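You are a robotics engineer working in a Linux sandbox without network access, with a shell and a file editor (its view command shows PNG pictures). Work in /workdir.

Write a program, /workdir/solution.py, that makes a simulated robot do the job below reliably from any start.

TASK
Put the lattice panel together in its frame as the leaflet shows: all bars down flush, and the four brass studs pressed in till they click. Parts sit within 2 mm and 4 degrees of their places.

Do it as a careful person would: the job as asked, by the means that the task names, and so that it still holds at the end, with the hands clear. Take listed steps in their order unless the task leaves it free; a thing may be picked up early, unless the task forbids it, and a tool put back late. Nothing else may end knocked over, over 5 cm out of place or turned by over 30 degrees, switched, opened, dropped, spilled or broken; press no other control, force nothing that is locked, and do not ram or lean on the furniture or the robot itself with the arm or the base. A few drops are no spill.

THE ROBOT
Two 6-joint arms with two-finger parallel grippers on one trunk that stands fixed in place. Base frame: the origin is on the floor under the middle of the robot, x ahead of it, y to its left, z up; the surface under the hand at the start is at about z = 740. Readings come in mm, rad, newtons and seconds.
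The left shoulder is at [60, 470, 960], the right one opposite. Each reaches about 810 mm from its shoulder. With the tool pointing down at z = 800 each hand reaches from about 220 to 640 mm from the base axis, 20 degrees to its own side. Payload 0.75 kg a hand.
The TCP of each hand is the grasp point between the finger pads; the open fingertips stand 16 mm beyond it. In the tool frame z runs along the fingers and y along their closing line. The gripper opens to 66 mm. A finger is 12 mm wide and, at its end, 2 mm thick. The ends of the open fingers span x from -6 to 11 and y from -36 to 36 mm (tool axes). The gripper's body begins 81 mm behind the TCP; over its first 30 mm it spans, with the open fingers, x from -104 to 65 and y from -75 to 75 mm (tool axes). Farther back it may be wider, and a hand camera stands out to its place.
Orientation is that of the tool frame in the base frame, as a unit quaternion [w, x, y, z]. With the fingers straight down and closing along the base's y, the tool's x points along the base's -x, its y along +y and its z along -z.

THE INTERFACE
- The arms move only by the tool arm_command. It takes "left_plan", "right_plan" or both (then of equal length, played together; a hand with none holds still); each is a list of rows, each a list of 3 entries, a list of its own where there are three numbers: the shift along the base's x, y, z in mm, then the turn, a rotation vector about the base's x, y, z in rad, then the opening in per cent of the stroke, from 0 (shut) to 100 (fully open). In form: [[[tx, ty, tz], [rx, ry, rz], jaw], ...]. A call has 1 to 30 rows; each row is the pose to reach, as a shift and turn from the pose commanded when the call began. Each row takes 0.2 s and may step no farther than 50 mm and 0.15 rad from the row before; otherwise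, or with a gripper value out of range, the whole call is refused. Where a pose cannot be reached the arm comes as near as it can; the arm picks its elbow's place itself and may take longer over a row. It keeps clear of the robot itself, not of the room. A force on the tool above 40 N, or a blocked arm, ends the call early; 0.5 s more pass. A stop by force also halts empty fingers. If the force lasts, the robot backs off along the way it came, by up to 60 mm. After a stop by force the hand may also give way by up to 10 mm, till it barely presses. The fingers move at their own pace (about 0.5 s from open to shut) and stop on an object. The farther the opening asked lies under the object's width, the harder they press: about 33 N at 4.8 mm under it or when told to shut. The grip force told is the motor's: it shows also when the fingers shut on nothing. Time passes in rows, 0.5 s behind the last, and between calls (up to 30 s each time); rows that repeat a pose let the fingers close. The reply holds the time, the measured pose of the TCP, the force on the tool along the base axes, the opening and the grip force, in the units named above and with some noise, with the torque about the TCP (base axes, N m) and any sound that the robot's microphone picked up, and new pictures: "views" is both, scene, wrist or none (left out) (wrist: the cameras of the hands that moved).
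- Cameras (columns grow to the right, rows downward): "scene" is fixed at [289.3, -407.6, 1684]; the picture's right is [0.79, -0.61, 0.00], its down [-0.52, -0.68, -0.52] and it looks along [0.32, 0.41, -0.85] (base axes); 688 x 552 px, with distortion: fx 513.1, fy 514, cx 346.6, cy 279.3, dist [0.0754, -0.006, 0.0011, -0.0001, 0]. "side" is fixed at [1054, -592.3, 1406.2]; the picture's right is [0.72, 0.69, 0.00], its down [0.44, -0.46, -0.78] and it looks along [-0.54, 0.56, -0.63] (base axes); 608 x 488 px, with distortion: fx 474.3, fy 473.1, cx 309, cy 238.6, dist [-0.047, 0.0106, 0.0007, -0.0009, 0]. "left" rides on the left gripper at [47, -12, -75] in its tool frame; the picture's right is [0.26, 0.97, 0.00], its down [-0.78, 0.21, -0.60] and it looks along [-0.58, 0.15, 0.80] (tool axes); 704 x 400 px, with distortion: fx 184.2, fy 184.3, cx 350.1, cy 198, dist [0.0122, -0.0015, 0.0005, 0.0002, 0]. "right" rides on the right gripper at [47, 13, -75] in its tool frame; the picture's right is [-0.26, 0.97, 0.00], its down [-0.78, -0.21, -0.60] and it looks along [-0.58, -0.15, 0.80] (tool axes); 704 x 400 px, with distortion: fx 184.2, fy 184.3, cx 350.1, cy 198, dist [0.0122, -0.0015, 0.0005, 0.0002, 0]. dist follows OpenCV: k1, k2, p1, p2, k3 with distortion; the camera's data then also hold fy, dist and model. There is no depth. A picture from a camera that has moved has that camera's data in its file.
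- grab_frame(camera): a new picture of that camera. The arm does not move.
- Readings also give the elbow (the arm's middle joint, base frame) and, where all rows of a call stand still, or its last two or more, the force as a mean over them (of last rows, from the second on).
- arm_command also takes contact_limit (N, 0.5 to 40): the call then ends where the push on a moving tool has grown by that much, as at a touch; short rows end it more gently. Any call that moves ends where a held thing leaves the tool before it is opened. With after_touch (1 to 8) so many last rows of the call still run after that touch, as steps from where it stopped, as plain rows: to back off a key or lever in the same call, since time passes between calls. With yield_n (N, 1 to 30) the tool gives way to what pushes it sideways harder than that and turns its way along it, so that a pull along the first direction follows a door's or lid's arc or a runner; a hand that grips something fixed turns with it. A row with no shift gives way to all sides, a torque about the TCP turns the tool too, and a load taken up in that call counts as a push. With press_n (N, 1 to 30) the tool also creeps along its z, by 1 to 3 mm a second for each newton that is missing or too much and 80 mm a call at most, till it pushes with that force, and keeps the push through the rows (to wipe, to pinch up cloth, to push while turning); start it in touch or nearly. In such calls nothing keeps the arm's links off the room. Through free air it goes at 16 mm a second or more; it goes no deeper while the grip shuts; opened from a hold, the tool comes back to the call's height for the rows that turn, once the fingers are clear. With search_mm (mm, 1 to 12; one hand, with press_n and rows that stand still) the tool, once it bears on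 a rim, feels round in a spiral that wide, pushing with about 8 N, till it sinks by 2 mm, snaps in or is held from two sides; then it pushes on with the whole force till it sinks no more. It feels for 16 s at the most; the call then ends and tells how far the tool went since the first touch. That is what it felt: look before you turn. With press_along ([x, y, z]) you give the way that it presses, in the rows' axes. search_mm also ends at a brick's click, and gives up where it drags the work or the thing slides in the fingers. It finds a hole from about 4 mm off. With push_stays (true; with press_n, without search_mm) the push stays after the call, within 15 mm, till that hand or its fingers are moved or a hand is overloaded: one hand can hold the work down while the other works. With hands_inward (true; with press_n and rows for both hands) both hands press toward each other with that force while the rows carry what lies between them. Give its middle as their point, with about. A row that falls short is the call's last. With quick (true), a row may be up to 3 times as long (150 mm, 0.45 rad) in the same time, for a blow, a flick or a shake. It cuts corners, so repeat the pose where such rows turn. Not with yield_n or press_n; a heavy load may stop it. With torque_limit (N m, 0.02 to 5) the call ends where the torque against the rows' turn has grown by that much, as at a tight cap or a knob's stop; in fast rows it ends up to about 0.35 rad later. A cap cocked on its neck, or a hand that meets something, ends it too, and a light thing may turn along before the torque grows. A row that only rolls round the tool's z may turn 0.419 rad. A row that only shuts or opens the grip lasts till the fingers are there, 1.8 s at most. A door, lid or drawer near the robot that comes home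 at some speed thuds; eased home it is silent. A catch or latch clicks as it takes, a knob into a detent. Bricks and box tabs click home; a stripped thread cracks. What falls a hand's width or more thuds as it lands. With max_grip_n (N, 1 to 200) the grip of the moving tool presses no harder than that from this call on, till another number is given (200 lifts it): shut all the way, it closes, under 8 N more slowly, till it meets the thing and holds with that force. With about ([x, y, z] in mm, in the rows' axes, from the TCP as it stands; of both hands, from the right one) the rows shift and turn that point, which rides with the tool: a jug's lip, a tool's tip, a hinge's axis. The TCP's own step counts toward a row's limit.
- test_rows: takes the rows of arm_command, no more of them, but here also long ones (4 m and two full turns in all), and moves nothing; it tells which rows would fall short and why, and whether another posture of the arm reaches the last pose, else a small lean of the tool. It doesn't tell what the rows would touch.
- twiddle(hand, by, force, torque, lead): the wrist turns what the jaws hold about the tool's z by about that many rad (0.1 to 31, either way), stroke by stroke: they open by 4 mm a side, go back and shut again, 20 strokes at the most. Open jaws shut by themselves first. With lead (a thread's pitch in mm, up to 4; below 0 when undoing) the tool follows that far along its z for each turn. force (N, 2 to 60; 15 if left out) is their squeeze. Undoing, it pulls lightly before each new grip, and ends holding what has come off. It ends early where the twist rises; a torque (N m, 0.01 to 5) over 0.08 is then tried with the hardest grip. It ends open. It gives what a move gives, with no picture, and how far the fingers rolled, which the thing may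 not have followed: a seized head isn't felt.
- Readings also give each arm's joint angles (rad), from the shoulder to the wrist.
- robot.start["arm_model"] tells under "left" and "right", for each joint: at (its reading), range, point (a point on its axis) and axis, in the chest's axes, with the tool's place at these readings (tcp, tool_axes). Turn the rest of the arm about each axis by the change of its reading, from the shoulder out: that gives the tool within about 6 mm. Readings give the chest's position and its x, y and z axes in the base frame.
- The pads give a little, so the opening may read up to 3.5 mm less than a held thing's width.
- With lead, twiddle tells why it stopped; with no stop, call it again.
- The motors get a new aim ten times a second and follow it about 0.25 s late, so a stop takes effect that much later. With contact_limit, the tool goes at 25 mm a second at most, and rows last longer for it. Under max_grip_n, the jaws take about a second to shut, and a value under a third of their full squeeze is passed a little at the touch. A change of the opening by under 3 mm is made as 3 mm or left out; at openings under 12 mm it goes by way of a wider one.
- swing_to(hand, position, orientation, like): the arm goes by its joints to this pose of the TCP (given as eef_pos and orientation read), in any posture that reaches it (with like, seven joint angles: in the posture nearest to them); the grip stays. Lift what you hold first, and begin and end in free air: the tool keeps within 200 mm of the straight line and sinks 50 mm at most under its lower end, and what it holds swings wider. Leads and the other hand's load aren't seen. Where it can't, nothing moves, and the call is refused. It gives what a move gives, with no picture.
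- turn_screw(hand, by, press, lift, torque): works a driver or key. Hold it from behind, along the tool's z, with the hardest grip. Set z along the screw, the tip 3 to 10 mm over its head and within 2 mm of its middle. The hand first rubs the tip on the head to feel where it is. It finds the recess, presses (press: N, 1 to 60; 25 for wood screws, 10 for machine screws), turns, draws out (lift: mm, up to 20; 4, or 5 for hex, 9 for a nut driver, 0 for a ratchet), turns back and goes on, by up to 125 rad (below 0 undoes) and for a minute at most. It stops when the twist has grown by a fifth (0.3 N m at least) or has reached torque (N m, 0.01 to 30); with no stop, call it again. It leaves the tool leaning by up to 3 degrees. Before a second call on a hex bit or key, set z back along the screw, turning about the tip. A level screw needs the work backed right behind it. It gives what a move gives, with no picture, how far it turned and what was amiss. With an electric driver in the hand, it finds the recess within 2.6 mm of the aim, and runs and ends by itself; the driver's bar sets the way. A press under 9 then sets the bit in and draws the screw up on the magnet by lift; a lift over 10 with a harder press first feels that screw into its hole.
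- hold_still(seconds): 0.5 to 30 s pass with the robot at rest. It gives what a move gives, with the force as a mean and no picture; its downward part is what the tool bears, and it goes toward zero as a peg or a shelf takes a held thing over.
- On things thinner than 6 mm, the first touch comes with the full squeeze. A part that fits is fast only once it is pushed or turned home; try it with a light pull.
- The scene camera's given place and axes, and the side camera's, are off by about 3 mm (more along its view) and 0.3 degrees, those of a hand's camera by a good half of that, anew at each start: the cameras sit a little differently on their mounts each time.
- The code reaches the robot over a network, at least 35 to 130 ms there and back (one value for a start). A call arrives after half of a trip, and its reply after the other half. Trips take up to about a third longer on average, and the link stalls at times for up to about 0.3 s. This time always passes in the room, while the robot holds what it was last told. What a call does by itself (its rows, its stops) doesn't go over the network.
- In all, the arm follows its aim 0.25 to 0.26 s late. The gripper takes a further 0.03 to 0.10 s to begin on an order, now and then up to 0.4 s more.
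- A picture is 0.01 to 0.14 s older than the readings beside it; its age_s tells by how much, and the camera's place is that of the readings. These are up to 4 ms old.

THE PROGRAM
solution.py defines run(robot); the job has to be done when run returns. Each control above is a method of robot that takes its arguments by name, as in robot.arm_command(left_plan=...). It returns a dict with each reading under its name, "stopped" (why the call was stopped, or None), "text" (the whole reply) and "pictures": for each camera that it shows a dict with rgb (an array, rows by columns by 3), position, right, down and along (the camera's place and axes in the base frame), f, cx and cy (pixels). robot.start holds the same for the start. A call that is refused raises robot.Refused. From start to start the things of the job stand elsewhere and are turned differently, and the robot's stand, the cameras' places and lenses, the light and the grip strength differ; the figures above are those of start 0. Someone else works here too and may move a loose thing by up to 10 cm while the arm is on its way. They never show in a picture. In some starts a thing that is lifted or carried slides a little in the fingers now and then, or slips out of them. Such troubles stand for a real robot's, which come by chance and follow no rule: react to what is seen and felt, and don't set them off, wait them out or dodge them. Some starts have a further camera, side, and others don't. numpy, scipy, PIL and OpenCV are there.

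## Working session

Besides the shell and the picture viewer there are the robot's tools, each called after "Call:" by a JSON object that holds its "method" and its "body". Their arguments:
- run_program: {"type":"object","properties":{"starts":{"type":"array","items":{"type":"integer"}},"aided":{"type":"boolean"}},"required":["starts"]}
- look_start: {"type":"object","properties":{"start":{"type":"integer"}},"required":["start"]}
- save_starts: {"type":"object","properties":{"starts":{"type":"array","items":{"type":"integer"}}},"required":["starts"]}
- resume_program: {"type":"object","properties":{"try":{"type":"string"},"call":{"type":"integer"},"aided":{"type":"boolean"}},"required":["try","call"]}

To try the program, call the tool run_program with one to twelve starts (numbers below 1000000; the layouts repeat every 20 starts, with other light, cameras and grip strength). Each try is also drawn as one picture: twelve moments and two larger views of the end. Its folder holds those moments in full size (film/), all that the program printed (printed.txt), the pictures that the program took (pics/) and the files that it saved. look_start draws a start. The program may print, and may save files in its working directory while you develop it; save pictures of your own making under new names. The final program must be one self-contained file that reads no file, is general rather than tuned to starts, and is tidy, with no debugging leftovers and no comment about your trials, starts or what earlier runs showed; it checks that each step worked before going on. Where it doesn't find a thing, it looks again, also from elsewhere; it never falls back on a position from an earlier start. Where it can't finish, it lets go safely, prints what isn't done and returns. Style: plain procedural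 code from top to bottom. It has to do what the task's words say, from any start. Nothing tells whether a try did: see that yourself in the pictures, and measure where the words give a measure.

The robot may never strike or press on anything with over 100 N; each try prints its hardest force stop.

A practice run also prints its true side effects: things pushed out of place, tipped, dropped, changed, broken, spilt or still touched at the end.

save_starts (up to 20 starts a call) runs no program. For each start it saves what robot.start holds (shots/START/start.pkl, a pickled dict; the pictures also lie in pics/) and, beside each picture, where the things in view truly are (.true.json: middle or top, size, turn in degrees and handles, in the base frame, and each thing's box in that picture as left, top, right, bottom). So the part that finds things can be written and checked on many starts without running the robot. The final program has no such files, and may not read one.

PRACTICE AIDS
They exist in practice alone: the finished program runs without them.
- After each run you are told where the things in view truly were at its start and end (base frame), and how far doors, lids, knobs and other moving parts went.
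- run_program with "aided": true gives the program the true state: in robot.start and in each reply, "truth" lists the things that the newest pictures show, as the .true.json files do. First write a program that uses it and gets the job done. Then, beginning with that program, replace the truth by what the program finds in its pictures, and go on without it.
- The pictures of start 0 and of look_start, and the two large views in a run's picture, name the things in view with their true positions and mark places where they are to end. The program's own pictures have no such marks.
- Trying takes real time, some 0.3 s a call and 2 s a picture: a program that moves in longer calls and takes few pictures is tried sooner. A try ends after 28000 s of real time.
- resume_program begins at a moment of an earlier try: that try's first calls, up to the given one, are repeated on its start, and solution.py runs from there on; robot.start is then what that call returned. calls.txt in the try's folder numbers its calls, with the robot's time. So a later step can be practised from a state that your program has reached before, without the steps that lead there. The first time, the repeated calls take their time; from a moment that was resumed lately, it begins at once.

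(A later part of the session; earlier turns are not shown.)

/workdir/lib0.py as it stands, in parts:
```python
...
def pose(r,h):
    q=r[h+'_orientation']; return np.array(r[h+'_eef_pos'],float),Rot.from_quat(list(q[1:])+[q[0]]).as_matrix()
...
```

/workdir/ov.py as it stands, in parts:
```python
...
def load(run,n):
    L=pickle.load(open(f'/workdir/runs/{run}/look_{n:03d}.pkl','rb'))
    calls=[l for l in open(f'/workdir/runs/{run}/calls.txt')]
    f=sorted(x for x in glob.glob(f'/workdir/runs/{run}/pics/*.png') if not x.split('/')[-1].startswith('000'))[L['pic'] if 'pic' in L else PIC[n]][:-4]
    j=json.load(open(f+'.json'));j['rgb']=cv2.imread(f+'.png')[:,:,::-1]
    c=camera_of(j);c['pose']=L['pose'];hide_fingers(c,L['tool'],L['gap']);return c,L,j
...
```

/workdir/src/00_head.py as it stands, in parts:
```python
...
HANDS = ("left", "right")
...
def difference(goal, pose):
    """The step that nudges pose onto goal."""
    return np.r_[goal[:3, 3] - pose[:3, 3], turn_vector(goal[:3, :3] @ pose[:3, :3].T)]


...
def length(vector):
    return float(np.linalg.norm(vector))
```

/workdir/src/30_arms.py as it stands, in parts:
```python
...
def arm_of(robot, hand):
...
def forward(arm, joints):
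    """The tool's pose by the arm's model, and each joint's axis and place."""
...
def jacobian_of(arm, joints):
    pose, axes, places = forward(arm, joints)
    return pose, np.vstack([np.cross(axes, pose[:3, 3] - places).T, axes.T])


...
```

```bash
cd /workdir && cat > an23.py <<'EOF'
exec(open('/workdir/dev.py').read())
np.set_printoptions(linewidth=250,suppress=True,precision=1,formatter={'float':lambda v:'%6.1f'%v})
class R: pass
run=sys.argv[1];s=run.split('start')[1];r=R();r.start=pickle.load(open(f'shots/{s}/start.pkl','rb'))
arms={h:arm_of(r,h) for h in HANDS}
for d in pickle.load(open(f'runs/{run}/drv.pkl','rb')):
    if int(sys.argv[2])<=d['n']<=int(sys.argv[3]):
        arm=arms[d['h']];g=d['path'][-1];prev=d['path'][-2] if len(d['path'])>1 else d['before']
        P=forward(arm,g)[0]
        print(d['n'],d['h'][0],'z %4.0f'%P[2,3],'step',((g-prev)*1e3).clip(-99,99),'err+lag',(d['after']-g+d['lag'])*1e3,'miss',difference(forward(arm,d['after'])[0],P)[:3])
EOF
python3 an23.py 021_start0 503 600
```

```text
503 r z  941 step [  99.0   99.0  -99.0   99.0   99.0   99.0] err+lag [   3.4    8.7   -4.0    0.3   11.4   -0.8] miss [  -2.0   -0.4   -2.6]
505 r z  819 step [ -99.0   99.0  -99.0   99.0  -99.0  -99.0] err+lag [   1.5    3.8   -2.8  -11.8    5.9   11.8] miss [  -0.1   -1.2   -2.0]
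507 r z  787 step [  -4.5   41.7   33.7   29.8  -80.2  -38.8] err+lag [   2.4    1.5    1.6  -12.5    0.4   13.1] miss [  -0.5   -1.2   -1.8]
508 r z  764 step [   1.0   50.2  -15.0   23.2  -37.9  -25.8] err+lag [   2.9    0.7    0.1  -14.9    4.1   15.3] miss [  -0.8   -1.1   -1.1]
509 r z  764 step [  -2.9   -0.7   -0.1   14.9   -4.1  -15.3] err+lag [   2.8    0.5   -0.3  -13.3    3.9    8.4] miss [  -0.8   -0.9   -0.9]
510 r z  764 step [  -2.8   -0.5    0.3   13.3   -3.9   -8.4] err+lag [   2.0    0.7   -0.6   -6.3    5.2    6.7] miss [  -0.8   -0.4   -0.4]
512 r z  785 step [  -0.1  -42.0   -0.2  -12.6   40.3   17.8] err+lag [   0.6    4.8   -2.5   -4.9    0.4    7.4] miss [   0.6   -0.1   -1.8]
513 r z  816 step [  -0.1  -57.6  -10.9  -17.5   65.7   26.1] err+lag [   0.9    4.7   -0.3  -13.9   -0.0   15.1] miss [   0.9   -1.5   -2.9]
514 r z  819 step [ -10.6   99.0  -99.0    3.4    5.7  -13.8] err+lag [   1.7    0.9   -8.0    6.2   18.9    0.5] miss [  -2.3   -0.2    1.1]
515 r z  802 step [  -1.3   22.9   19.5  -12.5  -51.8   12.3] err+lag [   1.0    9.8   -9.7    4.3   17.3    1.8] miss [  -2.1   -1.2   -3.7]
517 r z  789 step [   6.7   -9.9   64.8  -51.9  -86.4   42.6] err+lag [   2.2    9.1   -6.7    6.2   11.6   -2.1] miss [  -2.7   -0.2   -4.1]
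518 r z  789 step [  -2.1   -9.1    6.7   -6.6  -11.4    2.5] err+lag [   1.9    9.0   -4.8    3.5   11.5    1.7] miss [  -2.5   -1.0   -4.6]
519 r z  789 step [  -1.9   -9.0    4.8   -3.8  -11.3   -1.4] err+lag [   1.3   12.2   -8.4    4.7   10.0   -5.6] miss [  -1.1   -0.3   -3.7]
520 r z  789 step [  -0.6   -8.9    6.7   -3.5   -6.3    6.2] err+lag [   1.2   12.0   -8.7    5.3    5.2   -3.7] miss [  -0.6    0.6   -2.7]
521 r z  789 step [  -0.6   -6.9    5.3   -3.3   -0.7    1.9] err+lag [   1.1   12.3   -7.4    3.3   12.7    2.8] miss [  -1.4   -1.6   -3.4]
522 r z  789 step [  -0.5   -6.8    3.4   -0.9   -9.8   -4.6] err+lag [   1.1   11.6   -7.0    3.4    9.8   -3.3] miss [  -0.9   -0.4   -2.7]
523 r z  769 step [  11.2   11.2   52.8  -68.9  -83.4   72.4] err+lag [   0.4    5.4  -19.7    4.5   25.1  -10.6] miss [   1.0    0.4    4.6]
524 r z  768 step [   3.3   -4.1   28.8   -6.0  -26.5   17.0] err+lag [  -3.6   -0.3  -14.6    7.2   14.9   -3.6] miss [   2.7    0.1    5.5]
525 r z  768 step [   0.1   10.8   -2.0   -3.2   -6.7   -4.6] err+lag [  -0.6   -2.1  -13.3    7.8   17.8   -5.2] miss [   0.8    0.7    5.4]
526 r z  765 step [ -24.1   51.4  -97.5   99.0   80.8  -99.0] err+lag [  -1.8   -9.7  -20.2    9.0   24.8   -4.4] miss [   1.8    1.3   10.0]
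528 r z  798 step [  -0.1  -38.3   -6.5    6.7   43.0  -14.4] err+lag [   3.1   18.1  -22.8    5.7   15.9   -1.0] miss [  -1.9    1.5   -5.3]
529 r z  789 step [  12.6  -30.4   88.9  -65.7  -85.7   52.0] err+lag [  -0.5   17.1  -18.2    9.3   15.5   -6.9] miss [  -1.2   -0.5   -6.1]
530 r z  789 step [   0.4  -17.2   16.6   -8.3  -13.8    6.2] err+lag [   0.3   15.7  -12.3    3.6    8.3   -0.6] miss [  -1.0   -0.5   -6.4]
531 r z  789 step [  -0.4  -15.7   11.4   -3.0   -7.3    0.1] err+lag [   0.1   12.9   -9.2    2.3    7.1   -0.1] miss [  -0.6   -0.8   -4.3]
532 r z  789 step [   0.1   -9.3    5.0   -0.9   -3.9   -0.2] err+lag [  -0.2   14.8  -10.5    7.0   10.7   -3.5] miss [  -1.3   -0.8   -4.3]
533 r z  789 step [   0.2   -9.3    6.2   -5.8   -7.4    3.4] err+lag [  -0.1   15.0  -10.0    4.2   13.0   -2.6] miss [  -1.0   -1.3   -3.8]
534 r z  789 step [   0.0   -8.4    5.2   -1.4   -8.4    1.3] err+lag [  -0.0   14.0   -9.6    5.2    9.1   -3.3] miss [  -0.6   -0.2   -3.0]
535 r z  769 step [  11.8    9.2   55.3  -69.8  -82.7   70.0] err+lag [  -0.4    2.6  -10.7    2.5   17.8   -5.9] miss [   0.7   -0.5    4.1]
536 r z  768 step [   3.6   -0.3   18.8   -3.1  -19.4   11.9] err+lag [  -4.5    3.7  -20.0    6.3   20.1   -9.8] miss [   3.1   -0.6    5.0]
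537 r z  768 step [   0.1    9.0   -0.3   -1.3  -10.8   -0.0] err+lag [  -2.1   -4.6   -8.3   13.7   19.8   -3.0] miss [  -0.2   -0.6    5.1]
538 r z  768 step [   2.1    7.0    6.6  -12.8  -18.1    2.5] err+lag [  -0.7   -7.4   -9.6    9.3   21.2   -3.1] miss [  -0.2   -0.2    5.0]
539 r z  768 step [  -0.0    6.3    6.2   -5.2  -16.6    1.9] err+lag [  -0.7   -8.5  -11.2    9.7   23.0   -2.6] miss [  -0.1   -0.2    4.8]
540 r z  768 step [   0.2    5.6    6.9   -5.4  -16.7    1.2] err+lag [  -0.2   -8.8  -13.3    8.3   22.3   -2.7] miss [   0.3    0.3    5.0]
541 r z  765 step [ -25.0   54.0  -99.0   99.0   83.7  -99.0] err+lag [  -1.4  -10.3  -22.1    8.8   30.6   -7.2] miss [   1.2    0.6    8.1]
543 r z  797 step [  -0.1  -38.5   -5.9    6.4   42.6  -14.1] err+lag [   1.1   19.7  -26.4    7.1   14.8   -2.7] miss [  -0.7    1.2   -6.7]
544 r z  817 step [  24.1  -99.0   99.0   99.0  -99.0  -99.0] err+lag [   5.9    8.9   -4.0  -10.6    1.8    9.6] miss [  -1.8    0.1   -5.7]
545 r z  801 step [  -5.9   16.2   11.4   16.4  -34.4  -17.8] err+lag [   0.7    3.5    1.5   -4.8    1.7    7.5] miss [  -0.6   -1.6   -3.5]
547 r z  775 step [   3.6   51.5  -22.5   -6.8  -22.2   -4.5] err+lag [   1.6    5.8   -2.1   -7.6    9.0    3.5] miss [  -1.3   -2.1   -3.7]
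548 r z  775 step [  -1.6   -6.3    1.3    8.1   -8.0   -3.6] err+lag [   1.9    6.2   -0.5  -11.3    4.9    5.5] miss [  -0.8   -2.2   -4.2]
549 r z  775 step [  -1.9   -6.5   -0.0   11.6   -4.3   -5.6] err+lag [   2.3    8.0   -0.5  -10.0    5.8    8.0] miss [  -1.2   -1.5   -3.6]
550 r z  775 step [  -1.6   -5.9    0.2    6.5   -3.9   -6.0] err+lag [   2.4    8.6   -1.8   -4.8    3.8    9.2] miss [  -1.1   -0.1   -2.6]
551 r z  775 step [  -1.4   -5.2    1.5    0.4   -1.3   -5.9] err+lag [   2.3    7.0   -1.1   -3.8    1.1    6.4] miss [  -0.6    0.1   -1.7]
552 r z  762 step [  -1.2   20.7    0.6    4.0  -22.8   -7.3] err+lag [   1.8   -1.4   -1.4   -5.1    6.5    6.3] miss [   0.0    0.1    2.8]
554 r z  786 step [  -0.1  -39.2   -2.6   -4.9   41.2    8.5] err+lag [   0.8    4.4    0.9   -4.6   -1.1    7.7] miss [   0.1   -0.7   -1.7]
555 r z  818 step [  -0.1  -52.6  -15.8   -6.8   67.6   12.7] err+lag [   0.8    5.7   -3.8   -5.3    2.5    7.2] miss [   0.4   -0.3   -1.6]
556 r z  927 step [ -99.0  -99.0   99.0  -99.0   89.1   99.0] err+lag [   9.0   -2.6   -2.7   -1.3    5.7    8.3] miss [  -0.3    1.5    1.3]
558 r z  819 step [  99.0   99.0  -99.0   99.0  -99.0  -99.0] err+lag [   7.0   -1.3    4.5   -9.1    2.7   10.0] miss [  -3.7    0.1   -1.0]
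560 r z  787 step [ -16.4   42.8   36.8   50.2  -74.9  -73.8] err+lag [   3.8    2.6   -0.8  -13.2   -0.4   17.9] miss [  -0.9   -0.1   -1.7]
561 r z  764 step [   0.7   51.8  -16.3   31.4  -34.6  -38.1] err+lag [   0.6    0.9    2.8  -11.0   -2.0   10.6] miss [   0.0   -1.5   -1.7]
562 r z  764 step [  -0.6   -0.7   -2.8   10.9    2.0  -10.4] err+lag [   0.5    1.1    1.2  -10.5    0.1   10.6] miss [   0.0   -1.3   -1.4]
563 r z  764 step [  -0.4   -1.0   -1.2   10.4   -0.1  -10.5] err+lag [   0.9    1.2    1.6  -14.0   -1.7   14.1] miss [   0.3   -1.0   -1.2]
564 r z  764 step [  -0.7   -0.8   -1.2   10.3    1.8  -10.5] err+lag [   1.5    0.8   -3.7  -18.8    0.0   21.3] miss [   1.1    0.2    0.6]
565 r z  764 step [  -1.2   -0.3    4.4   13.0   -0.7  -15.5] err+lag [   1.3    1.0    0.2  -19.3    0.2   19.5] miss [  -0.0   -1.4   -1.3]
566 r z  764 step [  -0.7   -0.6   -1.4   12.2   -0.4  -12.4] err+lag [   1.5    1.0   -1.2  -11.8   -3.9    9.9] miss [   0.7    0.5   -0.0]
568 r z  786 step [  -0.1  -44.0    1.5  -22.3   38.3   28.8] err+lag [   0.6    7.9   -1.2   -7.6    0.7   11.1] miss [  -0.9   -1.2   -4.2]
569 r z  815 step [  -0.1  -61.2   -7.2  -30.4   62.5   41.0] err+lag [   0.9    7.0   -0.8  -17.0   -0.8   19.1] miss [   0.3   -1.8   -4.3]
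570 r z  818 step [ -31.5   99.0  -99.0    9.3   -3.4  -36.6] err+lag [  -2.0    1.9   -9.3    4.9   17.0    1.5] miss [  -0.1   -1.7    0.9]
571 r z  801 step [   2.3   24.4   17.2  -15.7  -49.0   16.4] err+lag [  -0.0    6.5   -8.5    4.5   10.5    0.3] miss [  -0.8   -0.5   -1.9]
573 r z  790 step [  10.5   10.6   31.0  -71.9  -57.0   55.8] err+lag [   1.8    6.1   -9.3    7.5   16.0   -4.5] miss [  -2.0   -0.3   -1.8]
574 r z  790 step [  -1.7   -6.0    9.2   -8.3  -16.1    5.2] err+lag [   0.8    6.3   -8.6    7.5   12.4    2.0] miss [  -1.4   -0.3   -2.0]
575 r z  790 step [  -0.7   -6.2    8.5   -8.0  -12.5   -1.6] err+lag [   0.4    8.0   -7.8    4.2    4.4    1.0] miss [  -0.1    0.3   -2.1]
576 r z  770 step [  11.6   18.7   43.4  -82.4  -67.0   84.3] err+lag [   1.1    1.7  -16.1    8.9   23.3  -11.9] miss [  -0.0    0.1    4.0]
577 r z  769 step [   2.5   -1.8   23.4  -10.7  -25.5   20.9] err+lag [  -3.5   -3.7   -9.6    9.0   11.4   -7.1] miss [   2.1   -0.4    5.1]
578 r z  769 step [   0.6   10.7   -2.8   -4.8   -6.9    0.8] err+lag [   0.3   -4.4  -10.0    9.0   20.5   -4.5] miss [  -0.1   -0.2    5.1]
579 r z  769 step [  -0.2    5.6    8.7   -8.3  -19.6    4.7] err+lag [   0.1   -6.8  -13.0   11.7   23.1   -5.4] miss [   0.2   -0.1    5.2]
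580 r z  769 step [   0.0    5.5    9.1   -8.2  -19.0    3.8] err+lag [   0.3   -8.1  -14.4   10.9   23.7   -8.3] miss [   0.3    0.0    5.2]
581 r z  769 step [  -0.2    5.3    8.8   -5.9  -17.6    6.0] err+lag [  -1.1   -9.3  -15.5   16.5   25.1  -13.3] miss [   0.3   -0.3    5.1]
582 r z  769 step [   1.2    5.7    8.9  -11.4  -17.9    9.8] err+lag [  -0.3   -8.9  -16.9   14.2   27.0  -12.2] miss [   0.2   -0.1    4.9]
583 r z  765 step [ -25.0   39.3  -80.7   99.0   56.1  -99.0] err+lag [  -1.4  -13.4  -20.1   11.2   31.3  -14.0] miss [   1.4   -0.1    8.6]
585 r z  798 step [  -0.1  -41.0   -2.4   11.3   39.9  -20.7] err+lag [   2.4   13.9  -13.8    7.5   10.4   -1.7] miss [  -2.2    0.3   -7.5]
586 r z  789 step [  -3.5   -2.1    8.8    1.6  -19.6   -5.9] err+lag [   1.8    0.7  -11.5    5.9   10.4   -1.4] miss [  -0.7    1.4    1.1]
587 r z  789 step [  -1.8   -2.2    8.7   -3.4   -7.4   -0.7] err+lag [  -1.4    1.2   -5.3    6.2    6.0   -5.5] miss [   0.0   -0.4   -0.5]
588 r z  770 step [  13.2   17.2   49.6  -76.8  -78.5   78.6] err+lag [   1.7    0.2  -16.9    2.6   29.1   -7.4] miss [  -0.3   -0.5    3.9]
589 r z  769 step [   1.1   -4.1   26.6   -3.4  -32.2   13.0] err+lag [  -2.3   -4.4  -10.5    5.5   17.3   -2.1] miss [   1.4   -0.6    4.9]
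590 r z  769 step [   0.0    8.1    1.7   -2.3  -13.2   -3.4] err+lag [  -1.3   -6.0   -8.5   10.1   19.8   -5.1] miss [  -0.0   -0.6    5.0]
591 r z  769 step [   1.1    6.0    7.7   -9.1  -18.9    4.3] err+lag [  -1.4   -8.0  -11.1   11.1   22.8   -5.8] miss [   0.2   -0.6    5.1]
592 r z  769 step [   0.9    5.9    7.8   -7.3  -18.6    3.8] err+lag [  -0.4   -8.2  -12.9    8.1   24.8   -4.7] miss [   0.2   -0.5    4.8]
593 r z  769 step [  -0.2    4.8    8.2   -3.2  -18.7    2.1] err+lag [  -0.3   -8.5  -13.7    6.7   24.4   -4.3] miss [   0.4   -0.4    4.7]
594 r z  769 step [  -0.0    4.7    7.9   -2.6  -17.1    2.0] err+lag [  -0.5   -9.8  -13.0    7.0   24.5   -4.2] miss [   0.3   -0.5    5.0]
595 r z  765 step [ -24.6   48.8  -96.6   99.0   72.3  -99.0] err+lag [  -3.3  -14.8  -16.0   10.8   29.2   -6.6] miss [   1.4   -0.5    8.5]
597 r z  798 step [  -0.1  -39.5   -4.5    8.3   41.6  -16.6] err+lag [   2.0   15.6  -16.6    7.7   15.0    1.7] miss [  -2.4    0.1   -7.7]
598 r z  818 step [  -7.7   88.3  -76.8    4.3   -9.4  -12.2] err+lag [   2.3    1.2    2.7  -11.1   -0.3   10.8] miss [  -0.5   -1.6   -3.5]
599 r z  801 step [  -2.3   25.1    3.2   19.7  -31.6  -23.3] err+lag [   2.1    3.4    1.5   -8.3    3.6    8.2] miss [  -1.3   -1.7   -3.8]
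```

```bash
cd /workdir && cat > an24.py <<'EOF'
exec(open('/workdir/dev.py').read())
np.set_printoptions(linewidth=250,suppress=True,precision=1,formatter={'float':lambda v:'%5.2f'%v})
class R: pass
data=[]
for run in ['020_start1','021_start0','021_start3','018_start1','017_start1']:
    s=run.split('start')[1];r=R();r.start=pickle.load(open(f'shots/{s}/start.pkl','rb'))
    arms={h:arm_of(r,h) for h in HANDS}
    D=pickle.load(open(f'runs/{run}/drv.pkl','rb'))
    for h in HANDS:
        arm=arms[h];S=[]
        for d in D:
            if d['h']!=h or not d['ok']: continue
            g=d['path'][-1];prev=d['path'][-2] if len(d['path'])>1 else d['before']
            P,J=jacobian_of(arm,g)
            step=length(difference(P,forward(arm,d['before'])[0])[:3])
            S.append((P[2,3],step,J@(d['after']-g+d['lag']),J@(d['after']-g),J,g-prev))
        data.append((run+h[0],S))
sc=np.array([1,1,1,1e3,1e3,1e3])
for name,S in data:
    print(name)
    sel=lambda z,step:774<z<812 and 8<step<40
    M=np.array([s[3] for s in S if sel(*s[:2])])
    if len(M)<3: continue
    print('   actual      n',len(M),'mean',M.mean(0)*sc,'rms',np.sqrt((M**2).mean(0))*sc)
    for g,big in((0,1),(0.15,1),(0.3,1),(0.5,1),(0.3,0),(0.5,0)):
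        b=np.zeros(6);R_=[]
        for z,step,E,miss,J,dq in S:
            if sel(z,step): R_.append(E-b)
            if z>774 and (big or step<60): b=b+g*(E-b).clip(-3/sc,3/sc)
        R_=np.array(R_);print('   gain %.2f %d      mean'%(g,big),R_.mean(0)*sc,'rms',np.sqrt((R_**2).mean(0))*sc)
EOF
python3 an24.py
```

```text
020_start1l
   actual      n 53 mean [-0.72  0.68 -2.19  3.75  3.89  0.77] rms [ 1.04  1.01  2.59  4.92  4.99  2.94]
   gain 0.00 1      mean [-0.73  0.73 -2.28  3.98  3.98  0.89] rms [ 1.04  1.05  2.67  5.11  5.02  2.90]
   gain 0.15 1      mean [-0.08  0.23 -0.39  0.99  0.87  0.22] rms [ 0.79  0.77  1.59  3.28  3.48  2.76]
   gain 0.30 1      mean [-0.08  0.23 -0.44  0.92  0.82  0.20] rms [ 0.85  0.79  1.64  3.21  3.48  2.77]
   gain 0.50 1      mean [-0.08  0.24 -0.52  0.94  0.96  0.27] rms [ 0.95  0.91  1.69  3.23  3.55  2.86]
   gain 0.30 0      mean [-0.14  0.30 -0.23  1.21  0.82  0.27] rms [ 0.86  0.82  1.71  3.49  3.71  2.66]
   gain 0.50 0      mean [-0.17  0.32 -0.25  1.29  0.97  0.26] rms [ 0.94  0.84  1.83  3.55  3.87  2.74]
020_start1r
   actual      n 57 mean [-0.50 -0.52 -1.89 -1.82  1.65 -0.38] rms [ 1.18  1.34  3.11  4.45  4.67  2.36]
   gain 0.00 1      mean [-0.63 -0.55 -2.09 -1.87  1.98 -0.53] rms [ 1.22  1.36  3.21  4.31  4.81  2.28]
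   gain 0.15 1      mean [ 0.07 -0.08 -0.36 -0.12 -0.05  0.05] rms [ 1.07  1.19  2.54  3.93  4.31  2.31]
   gain 0.30 1      mean [ 0.11 -0.07 -0.41 -0.17 -0.03  0.10] rms [ 1.10  1.20  2.57  4.01  4.39  2.37]
   gain 0.50 1      mean [ 0.14 -0.05 -0.47 -0.28  0.07  0.12] rms [ 1.14  1.22  2.58  4.09  4.48  2.46]
   gain 0.30 0      mean [-0.02 -0.10 -0.21 -0.35 -0.09  0.24] rms [ 1.13  1.25  2.59  4.12  4.35  2.45]
   gain 0.50 0      mean [-0.01 -0.11 -0.28 -0.50 -0.02  0.32] rms [ 1.18  1.27  2.61  4.24  4.44  2.57]
021_start0l
   actual      n 58 mean [-1.07  0.68 -2.39  3.32  4.47 -1.18] rms [ 1.34  1.07  2.73  4.46  5.30  3.04]
   gain 0.00 1      mean [-1.09  0.73 -2.39  3.38  4.71 -1.08] rms [ 1.35  1.12  2.65  4.56  5.47  2.95]
   gain 0.15 1      mean [-0.28  0.24 -0.70  1.23  1.40 -0.63] rms [ 0.93  0.91  1.42  3.27  3.28  3.10]
   gain 0.30 1      mean [-0.26  0.23 -0.69  1.10  1.23 -0.53] rms [ 0.96  0.93  1.42  3.11  3.23  3.33]
   gain 0.50 1      mean [-0.26  0.20 -0.73  1.01  1.18 -0.41] rms [ 0.97  0.97  1.46  2.96  3.22  3.56]
   gain 0.30 0      mean [-0.33  0.27 -0.34  1.25  1.21 -0.62] rms [ 1.02  0.91  1.32  3.31  3.28  3.19]
   gain 0.50 0      mean [-0.38  0.28 -0.36  1.20  1.27 -0.57] rms [ 1.07  0.92  1.36  3.24  3.40  3.37]
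021_start0r
   actual      n 89 mean [-0.94 -0.61 -3.59 -6.14  4.54 -2.30] rms [ 1.34  1.01  4.23  7.05  6.23  3.59]
   gain 0.00 1      mean [-1.00 -0.50 -3.34 -6.27  4.57 -2.49] rms [ 1.35  1.01  3.70  7.05  6.17  3.73]
   gain 0.15 1      mean [-0.12  0.07 -0.38 -0.09  0.63  0.15] rms [ 1.02  0.92  2.01  3.25  4.54  2.67]
   gain 0.30 1      mean [-0.13  0.11 -0.44 -0.02  0.44  0.23] rms [ 1.06  0.95  2.13  3.37  4.65  2.80]
   gain 0.50 1      mean [-0.15  0.14 -0.56 -0.00  0.34  0.27] rms [ 1.08  0.99  2.20  3.53  4.67  2.97]
   gain 0.30 0      mean [-0.14  0.03 -0.18 -0.16  0.49  0.18] rms [ 1.11  0.96  2.20  3.62  5.01  2.76]
   gain 0.50 0      mean [-0.15  0.01 -0.24 -0.13  0.46  0.20] rms [ 1.16  0.99  2.29  3.85  5.24  2.91]
021_start3l
   actual      n 76 mean [-0.74  0.70 -1.87  3.81  2.23 -1.42] rms [ 1.50  2.03  2.61  6.33  3.49  3.06]
   gain 0.00 1      mean [-1.19  0.31 -1.91  3.36  2.91 -1.88] rms [ 2.02  2.22  2.66  6.00  4.04  3.45]
   gain 0.15 1      mean [ 0.46  0.74 -0.75  1.38 -0.25  0.30] rms [ 1.70  2.47  2.24  5.46  2.69  2.84]
   gain 0.30 1      mean [ 0.58  1.08 -0.66  1.85 -0.39  0.52] rms [ 1.94  2.92  2.28  6.05  2.85  3.03]
   gain 0.50 1      mean [ 0.56  1.64 -0.58  2.75 -0.45  0.68] rms [ 2.06  3.72  2.26  7.19  3.05  3.34]
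   gain 0.30 0      mean [ 0.67  1.50 -0.91  2.54 -0.26  0.52] rms [ 1.97  3.21  2.43  6.38  2.81  2.92]
   gain 0.50 0      mean [ 0.69  2.23 -0.84  3.56 -0.31  0.66] rms [ 2.10  4.22  2.41  7.71  2.98  3.13]
021_start3r
   actual      n 18 mean [-1.47  0.60 -1.06 -2.04  3.35  1.84] rms [ 2.36  3.45  3.36  9.02  5.01  3.71]
   gain 0.00 1      mean [-2.50  2.07 -0.39  0.28  3.75  3.44] rms [ 3.69  5.01  3.42 10.10  5.29  5.74]
   gain 0.15 1      mean [-0.52  0.94 -0.96  0.62  0.76  1.59] rms [ 2.85  4.93  3.96 10.39  3.82  5.18]
   gain 0.30 1      mean [ 0.02  0.11 -1.47  0.24  0.03  1.08] rms [ 2.56  4.83  4.20 10.70  3.58  5.12]
   gain 0.50 1      mean [ 0.34 -0.92 -1.75 -0.80 -0.02  0.57] rms [ 2.30  4.91  4.35 11.18  3.60  5.02]
   gain 0.30 0      mean [ 0.03 -0.17 -1.75 -0.70  0.65  1.41] rms [ 2.62  4.84  4.27 10.72  3.91  5.09]
   gain 0.50 0      mean [ 0.40 -1.26 -2.04 -1.76  0.34  0.87] rms [ 2.36  5.02  4.47 11.34  3.89  4.92]
018_start1l
018_start1r
   actual      n 12 mean [-0.94 -0.77 -1.05 -1.48  2.23  0.33] rms [ 1.57  1.10  1.54  2.14  4.54  2.39]
   gain 0.00 1      mean [-1.08 -0.85 -1.28 -1.46  2.78  0.03] rms [ 1.61  1.12  1.68  2.17  4.61  2.58]
   gain 0.15 1      mean [-0.11 -0.19 -0.24 -0.61  0.69 -0.29] rms [ 1.34  0.81  1.21  1.59  4.15  2.68]
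   gain 0.30 1      mean [-0.00 -0.11 -0.12 -0.48  0.18 -0.10] rms [ 1.34  0.79  1.25  1.44  4.30  2.60]
   gain 0.50 1      mean [-0.04 -0.11 -0.10 -0.38  0.02  0.12] rms [ 1.31  0.81  1.30  1.41  4.51  2.54]
   gain 0.30 0      mean [-0.29 -0.44 -0.34 -0.88  0.88 -0.12] rms [ 1.48  0.98  1.29  1.83  4.43  2.90]
   gain 0.50 0      mean [-0.30 -0.44 -0.31 -0.85  0.67  0.09] rms [ 1.53  1.03  1.39  1.87  4.61  2.97]
017_start1l
017_start1r
   actual      n 10 mean [-1.14 -0.37 -1.28 -0.42  4.03 -1.13] rms [ 1.65  0.82  1.79  2.12  4.90  3.17]
   gain 0.00 1      mean [-1.34 -0.41 -1.49 -0.55  4.27 -0.93] rms [ 1.73  0.82  1.91  2.26  5.02  3.04]
   gain 0.15 1      mean [-0.09  0.04 -0.43  0.61  2.24 -1.01] rms [ 1.15  0.75  1.14  2.25  3.57  3.25]
   gain 0.30 1      mean [ 0.01  0.00 -0.31  0.74  1.81 -1.02] rms [ 1.02  0.76  1.05  2.22  3.37  3.42]
   gain 0.50 1      mean [-0.01 -0.06 -0.32  0.86  1.55 -1.02] rms [ 0.87  0.81  1.02  2.20  3.13  3.64]
   gain 0.30 0      mean [-0.56 -0.24 -0.56 -0.05  2.81 -0.93] rms [ 1.50  0.83  1.28  2.35  4.07  3.30]
   gain 0.50 0      mean [-0.63 -0.26 -0.55 -0.08  2.74 -0.83] rms [ 1.58  0.84  1.30  2.46  4.07  3.46]
```

```bash
cd /workdir && cat > an25.py <<'EOF'
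exec(open('/workdir/dev.py').read())
np.set_printoptions(linewidth=250,suppress=True,precision=1,formatter={'float':lambda v:'%5.2f'%v})
class R: pass
data=[]
for run in ['020_start1','021_start0','018_start1','017_start1']:
    s=run.split('start')[1];r=R();r.start=pickle.load(open(f'shots/{s}/start.pkl','rb'))
    arms={h:arm_of(r,h) for h in HANDS}
    D=pickle.load(open(f'runs/{run}/drv.pkl','rb'))
    for h in HANDS:
        arm=arms[h];S=[]
        for d in D:
            if d['h']!=h or not d['ok']: continue
            g=d['path'][-1];prev=d['path'][-2] if len(d['path'])>1 else d['before']
            P,J=jacobian_of(arm,g);pose,axes,places=forward(arm,g)
            lever=-np.cross(axes,0.75*places[4]+0.25*pose[:3,3]-places)[:,2]
            step=length(difference(P,forward(arm,d['before'])[0])[:3])
            S.append((P[2,3],step,(d['after']-g+d['lag']),J,g-prev,lever))
        data.append((run+h[0],S))
sc=np.array([1,1,1,1e3,1e3,1e3])
sel=lambda z,step:778<z<812 and step<40
for dsag in (0,0.7e-5):
  for mode,g in (('j',0),('j',.1),('j',.2),('j',.3),('c',.1),('c',.2),('c',.3)):
    R_=[]
    for name,S in data:
        b=np.zeros(6)
        for z,step,e,J,dq,lever in S:
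            e=e.copy();e[1]-=dsag*lever[1]
            r=J@(e-b) if mode=='j' else J@e-b
            if sel(z,step): R_.append(r)
            if z>778: b=b+g*((e-b).clip(-.01,.01) if mode=='j' else r.clip([-3]*3+[-.01]*3,[3]*3+[.01]*3))
    R_=np.array(R_);print(dsag,mode,g,len(R_),'mean',R_.mean(0)*sc,'rms',np.sqrt((R_**2).mean(0))*sc,'med',np.median(np.abs(R_),0)*sc*1.48)
# direction dependence of the shoulder and elbow
for j in (1,2,4):
  for lo,hi in((-9,-.03),(-.03,-.012),(-.012,-.004),(-.004,.004),(.004,.012),(.012,.03),(.03,9)):
    v=np.array([s[2][j] for n,S in data for s in S if 778<s[0]<830 and lo<s[4][j]<hi and s[5][1]>450])*1e3
    print(j,lo,hi,len(v),'mean %.1f sd %.1f'%(v.mean(),v.std()))
EOF
python3 an25.py
```

```text
0 j 0 486 mean [-0.93 -0.07 -2.48 -0.95  4.06 -0.89] rms [ 1.34  1.03  3.17  5.16  5.81  3.04] med [ 1.34  1.09  3.59  5.66  5.82  2.94]
0 j 0.1 486 mean [-0.10  0.01 -0.53  0.05  0.76 -0.24] rms [ 0.98  0.92  1.88  3.43  4.39  2.72] med [ 0.94  0.87  1.61  3.32  4.11  2.51]
0 j 0.2 486 mean [-0.03  0.02 -0.42  0.08  0.43 -0.21] rms [ 0.99  0.92  1.82  3.41  4.27  2.79] med [ 1.02  0.87  1.57  3.35  3.88  2.68]
0 j 0.3 486 mean [ 0.01  0.03 -0.36  0.11  0.25 -0.18] rms [ 1.02  0.93  1.80  3.41  4.19  2.85] med [ 1.05  0.92  1.47  3.21  3.96  2.71]
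0 c 0.1 486 mean [-0.10  0.04 -0.38  0.29  0.63 -0.01] rms [ 0.95  0.90  1.87  3.37  3.94  2.60] med [ 0.89  0.83  1.59  3.20  3.74  2.70]
0 c 0.2 486 mean [-0.04  0.06 -0.28  0.30  0.34  0.01] rms [ 0.95  0.91  1.82  3.35  3.85  2.67] med [ 0.91  0.84  1.62  3.13  3.58  2.72]
0 c 0.3 486 mean [ 0.00  0.07 -0.24  0.30  0.16  0.01] rms [ 0.96  0.92  1.80  3.36  3.80  2.75] med [ 0.96  0.91  1.57  3.07  3.72  2.80]
7e-06 j 0 486 mean [-0.45  0.01 -0.22 -0.43  1.20 -0.89] rms [ 1.07  0.92  1.93  3.78  4.39  3.04] med [ 0.95  0.88  1.52  3.51  3.83  2.94]
7e-06 j 0.1 486 mean [-0.07  0.01 -0.36  0.08  0.54 -0.24] rms [ 0.97  0.91  1.81  3.38  4.31  2.72] med [ 0.93  0.87  1.57  3.15  4.04  2.51]
7e-06 j 0.2 486 mean [-0.02  0.02 -0.33  0.08  0.33 -0.21] rms [ 0.99  0.91  1.79  3.38  4.23  2.79] med [ 0.99  0.89  1.55  3.23  3.98  2.68]
7e-06 j 0.3 486 mean [ 0.02  0.03 -0.31  0.11  0.19 -0.18] rms [ 1.01  0.92  1.78  3.38  4.16  2.85] med [ 1.03  0.92  1.41  3.23  3.92  2.71]
7e-06 c 0.1 486 mean [-0.03  0.06 -0.15  0.34  0.42 -0.01] rms [ 0.94  0.89  1.78  3.29  3.85  2.60] med [ 0.91  0.79  1.50  2.96  3.82  2.70]
7e-06 c 0.2 486 mean [ 0.02  0.07 -0.15  0.32  0.24  0.01] rms [ 0.95  0.89  1.75  3.29  3.79  2.67] med [ 0.93  0.85  1.46  2.88  3.68  2.72]
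7e-06 c 0.3 486 mean [ 0.05  0.08 -0.16  0.31  0.10  0.01] rms [ 0.96  0.91  1.74  3.31  3.76  2.75] med [ 0.95  0.91  1.42  2.90  3.70  2.80]
1 -9 -0.03 181 mean 5.5 sd 4.0
1 -0.03 -0.012 13 mean 9.9 sd 4.7
1 -0.012 -0.004 71 mean 8.0 sd 3.8
1 -0.004 0.004 115 mean 1.4 sd 2.3
1 0.004 0.012 16 mean 1.6 sd 3.9
1 0.012 0.03 62 mean 3.3 sd 4.1
1 0.03 9 123 mean 1.4 sd 3.3
2 -9 -0.03 73 mean 0.3 sd 5.9
2 -0.03 -0.012 50 mean 2.2 sd 5.3
2 -0.012 -0.004 86 mean 0.5 sd 6.6
2 -0.004 0.004 200 mean 0.0 sd 4.6
2 0.004 0.012 81 mean -0.4 sd 6.8
2 0.012 0.03 47 mean -1.1 sd 6.8
2 0.03 9 44 mean -2.6 sd 6.8
4 -9 -0.03 135 mean 2.5 sd 6.0
4 -0.03 -0.012 45 mean 3.7 sd 6.1
4 -0.012 -0.004 69 mean 4.1 sd 5.6
4 -0.004 0.004 108 mean 0.4 sd 5.1
4 0.004 0.012 27 mean 2.2 sd 7.5
4 0.012 0.03 16 mean -1.6 sd 2.9
4 0.03 9 181 mean -0.2 sd 4.7
```

```bash
cd /workdir && python3 ov.py 021_start0 /tmp/o.png 1.4 2 - 319r 319 329r 329 338r 338; awk '/TAKE call 412/,/SURVEY call 436/' runs/021_start0/trace.txt | cut -c1-230
```

```text
TAKE call 412 t 721 short [393.4  -1.1 752. ] left side k=1 lean=5 head=180 strain 0.1
  look 414 l m0.57/1660 shift 0.3 1 | m0.66/262 x 0.3 y [-0.2 -0.3] z [0. 0.] F [ 0.3 -0.3 -0.8]
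  settle 1 True [-0.8  0.6 -1.5 -0.8  0.6 -1.5]
  settle 0 True [ 1.4  0.4 -0.8  1.4  0.4 -0.8]
  took True 13.1
  TO [573.8 152.8] True strain 2.1
  look 423 l m0.59/1685 shift 0.6 2 held m0.53/139 grip p [ 1.2 -0.1  0.1] r [-0.  7.  0.] | m0.53/139 x 0.8 y [-1.4 -1.4] z [35.7 35.2] F [-2.9  2.4 -0.8]
  settle 4 True [-0.8  0.1 -0.5 -0.8  0.4 -0.2]
  moved True x -3.2 y [0.  0.6] z [27.9  6.4]
  moved True x 0.5 y [-0.4  0.7] z [23.9  4.2]
  settle 0 True [ 0.1 -0.2 -0.1  0.1 -0.2 -0.1]
  moved True x 0.1 y [-0.2  0.3] z [3.4 3.6]
  look 432 l m0.52/1501 shift 0.1 2 held m0.84/120 grip p [ 1.5 -0.2 -0. ] r [ -1. -16.  -2.] | m0.84/120 x -0.1 y [0.2 0.2] z [-0.1  4.9] F [ 2.9 -0.4  0.7]
  refit m0.84/120 x -0.0 y [0.2 0.2] z [0.  4.8]
  lowered True call 435
  look 436 l m0.64/2031 shift 0.4 1 | m0.89/248 x -0.4 y [0.1 0.1] z [0. 0.] F [ 5.5 -3.6 -1.7]
  refit m0.96/214 x -0.2 y [ 0.1 -0.1] z [-0.3 -1.9]
  home
SURVEY call 436 [0, 1, 0]
```

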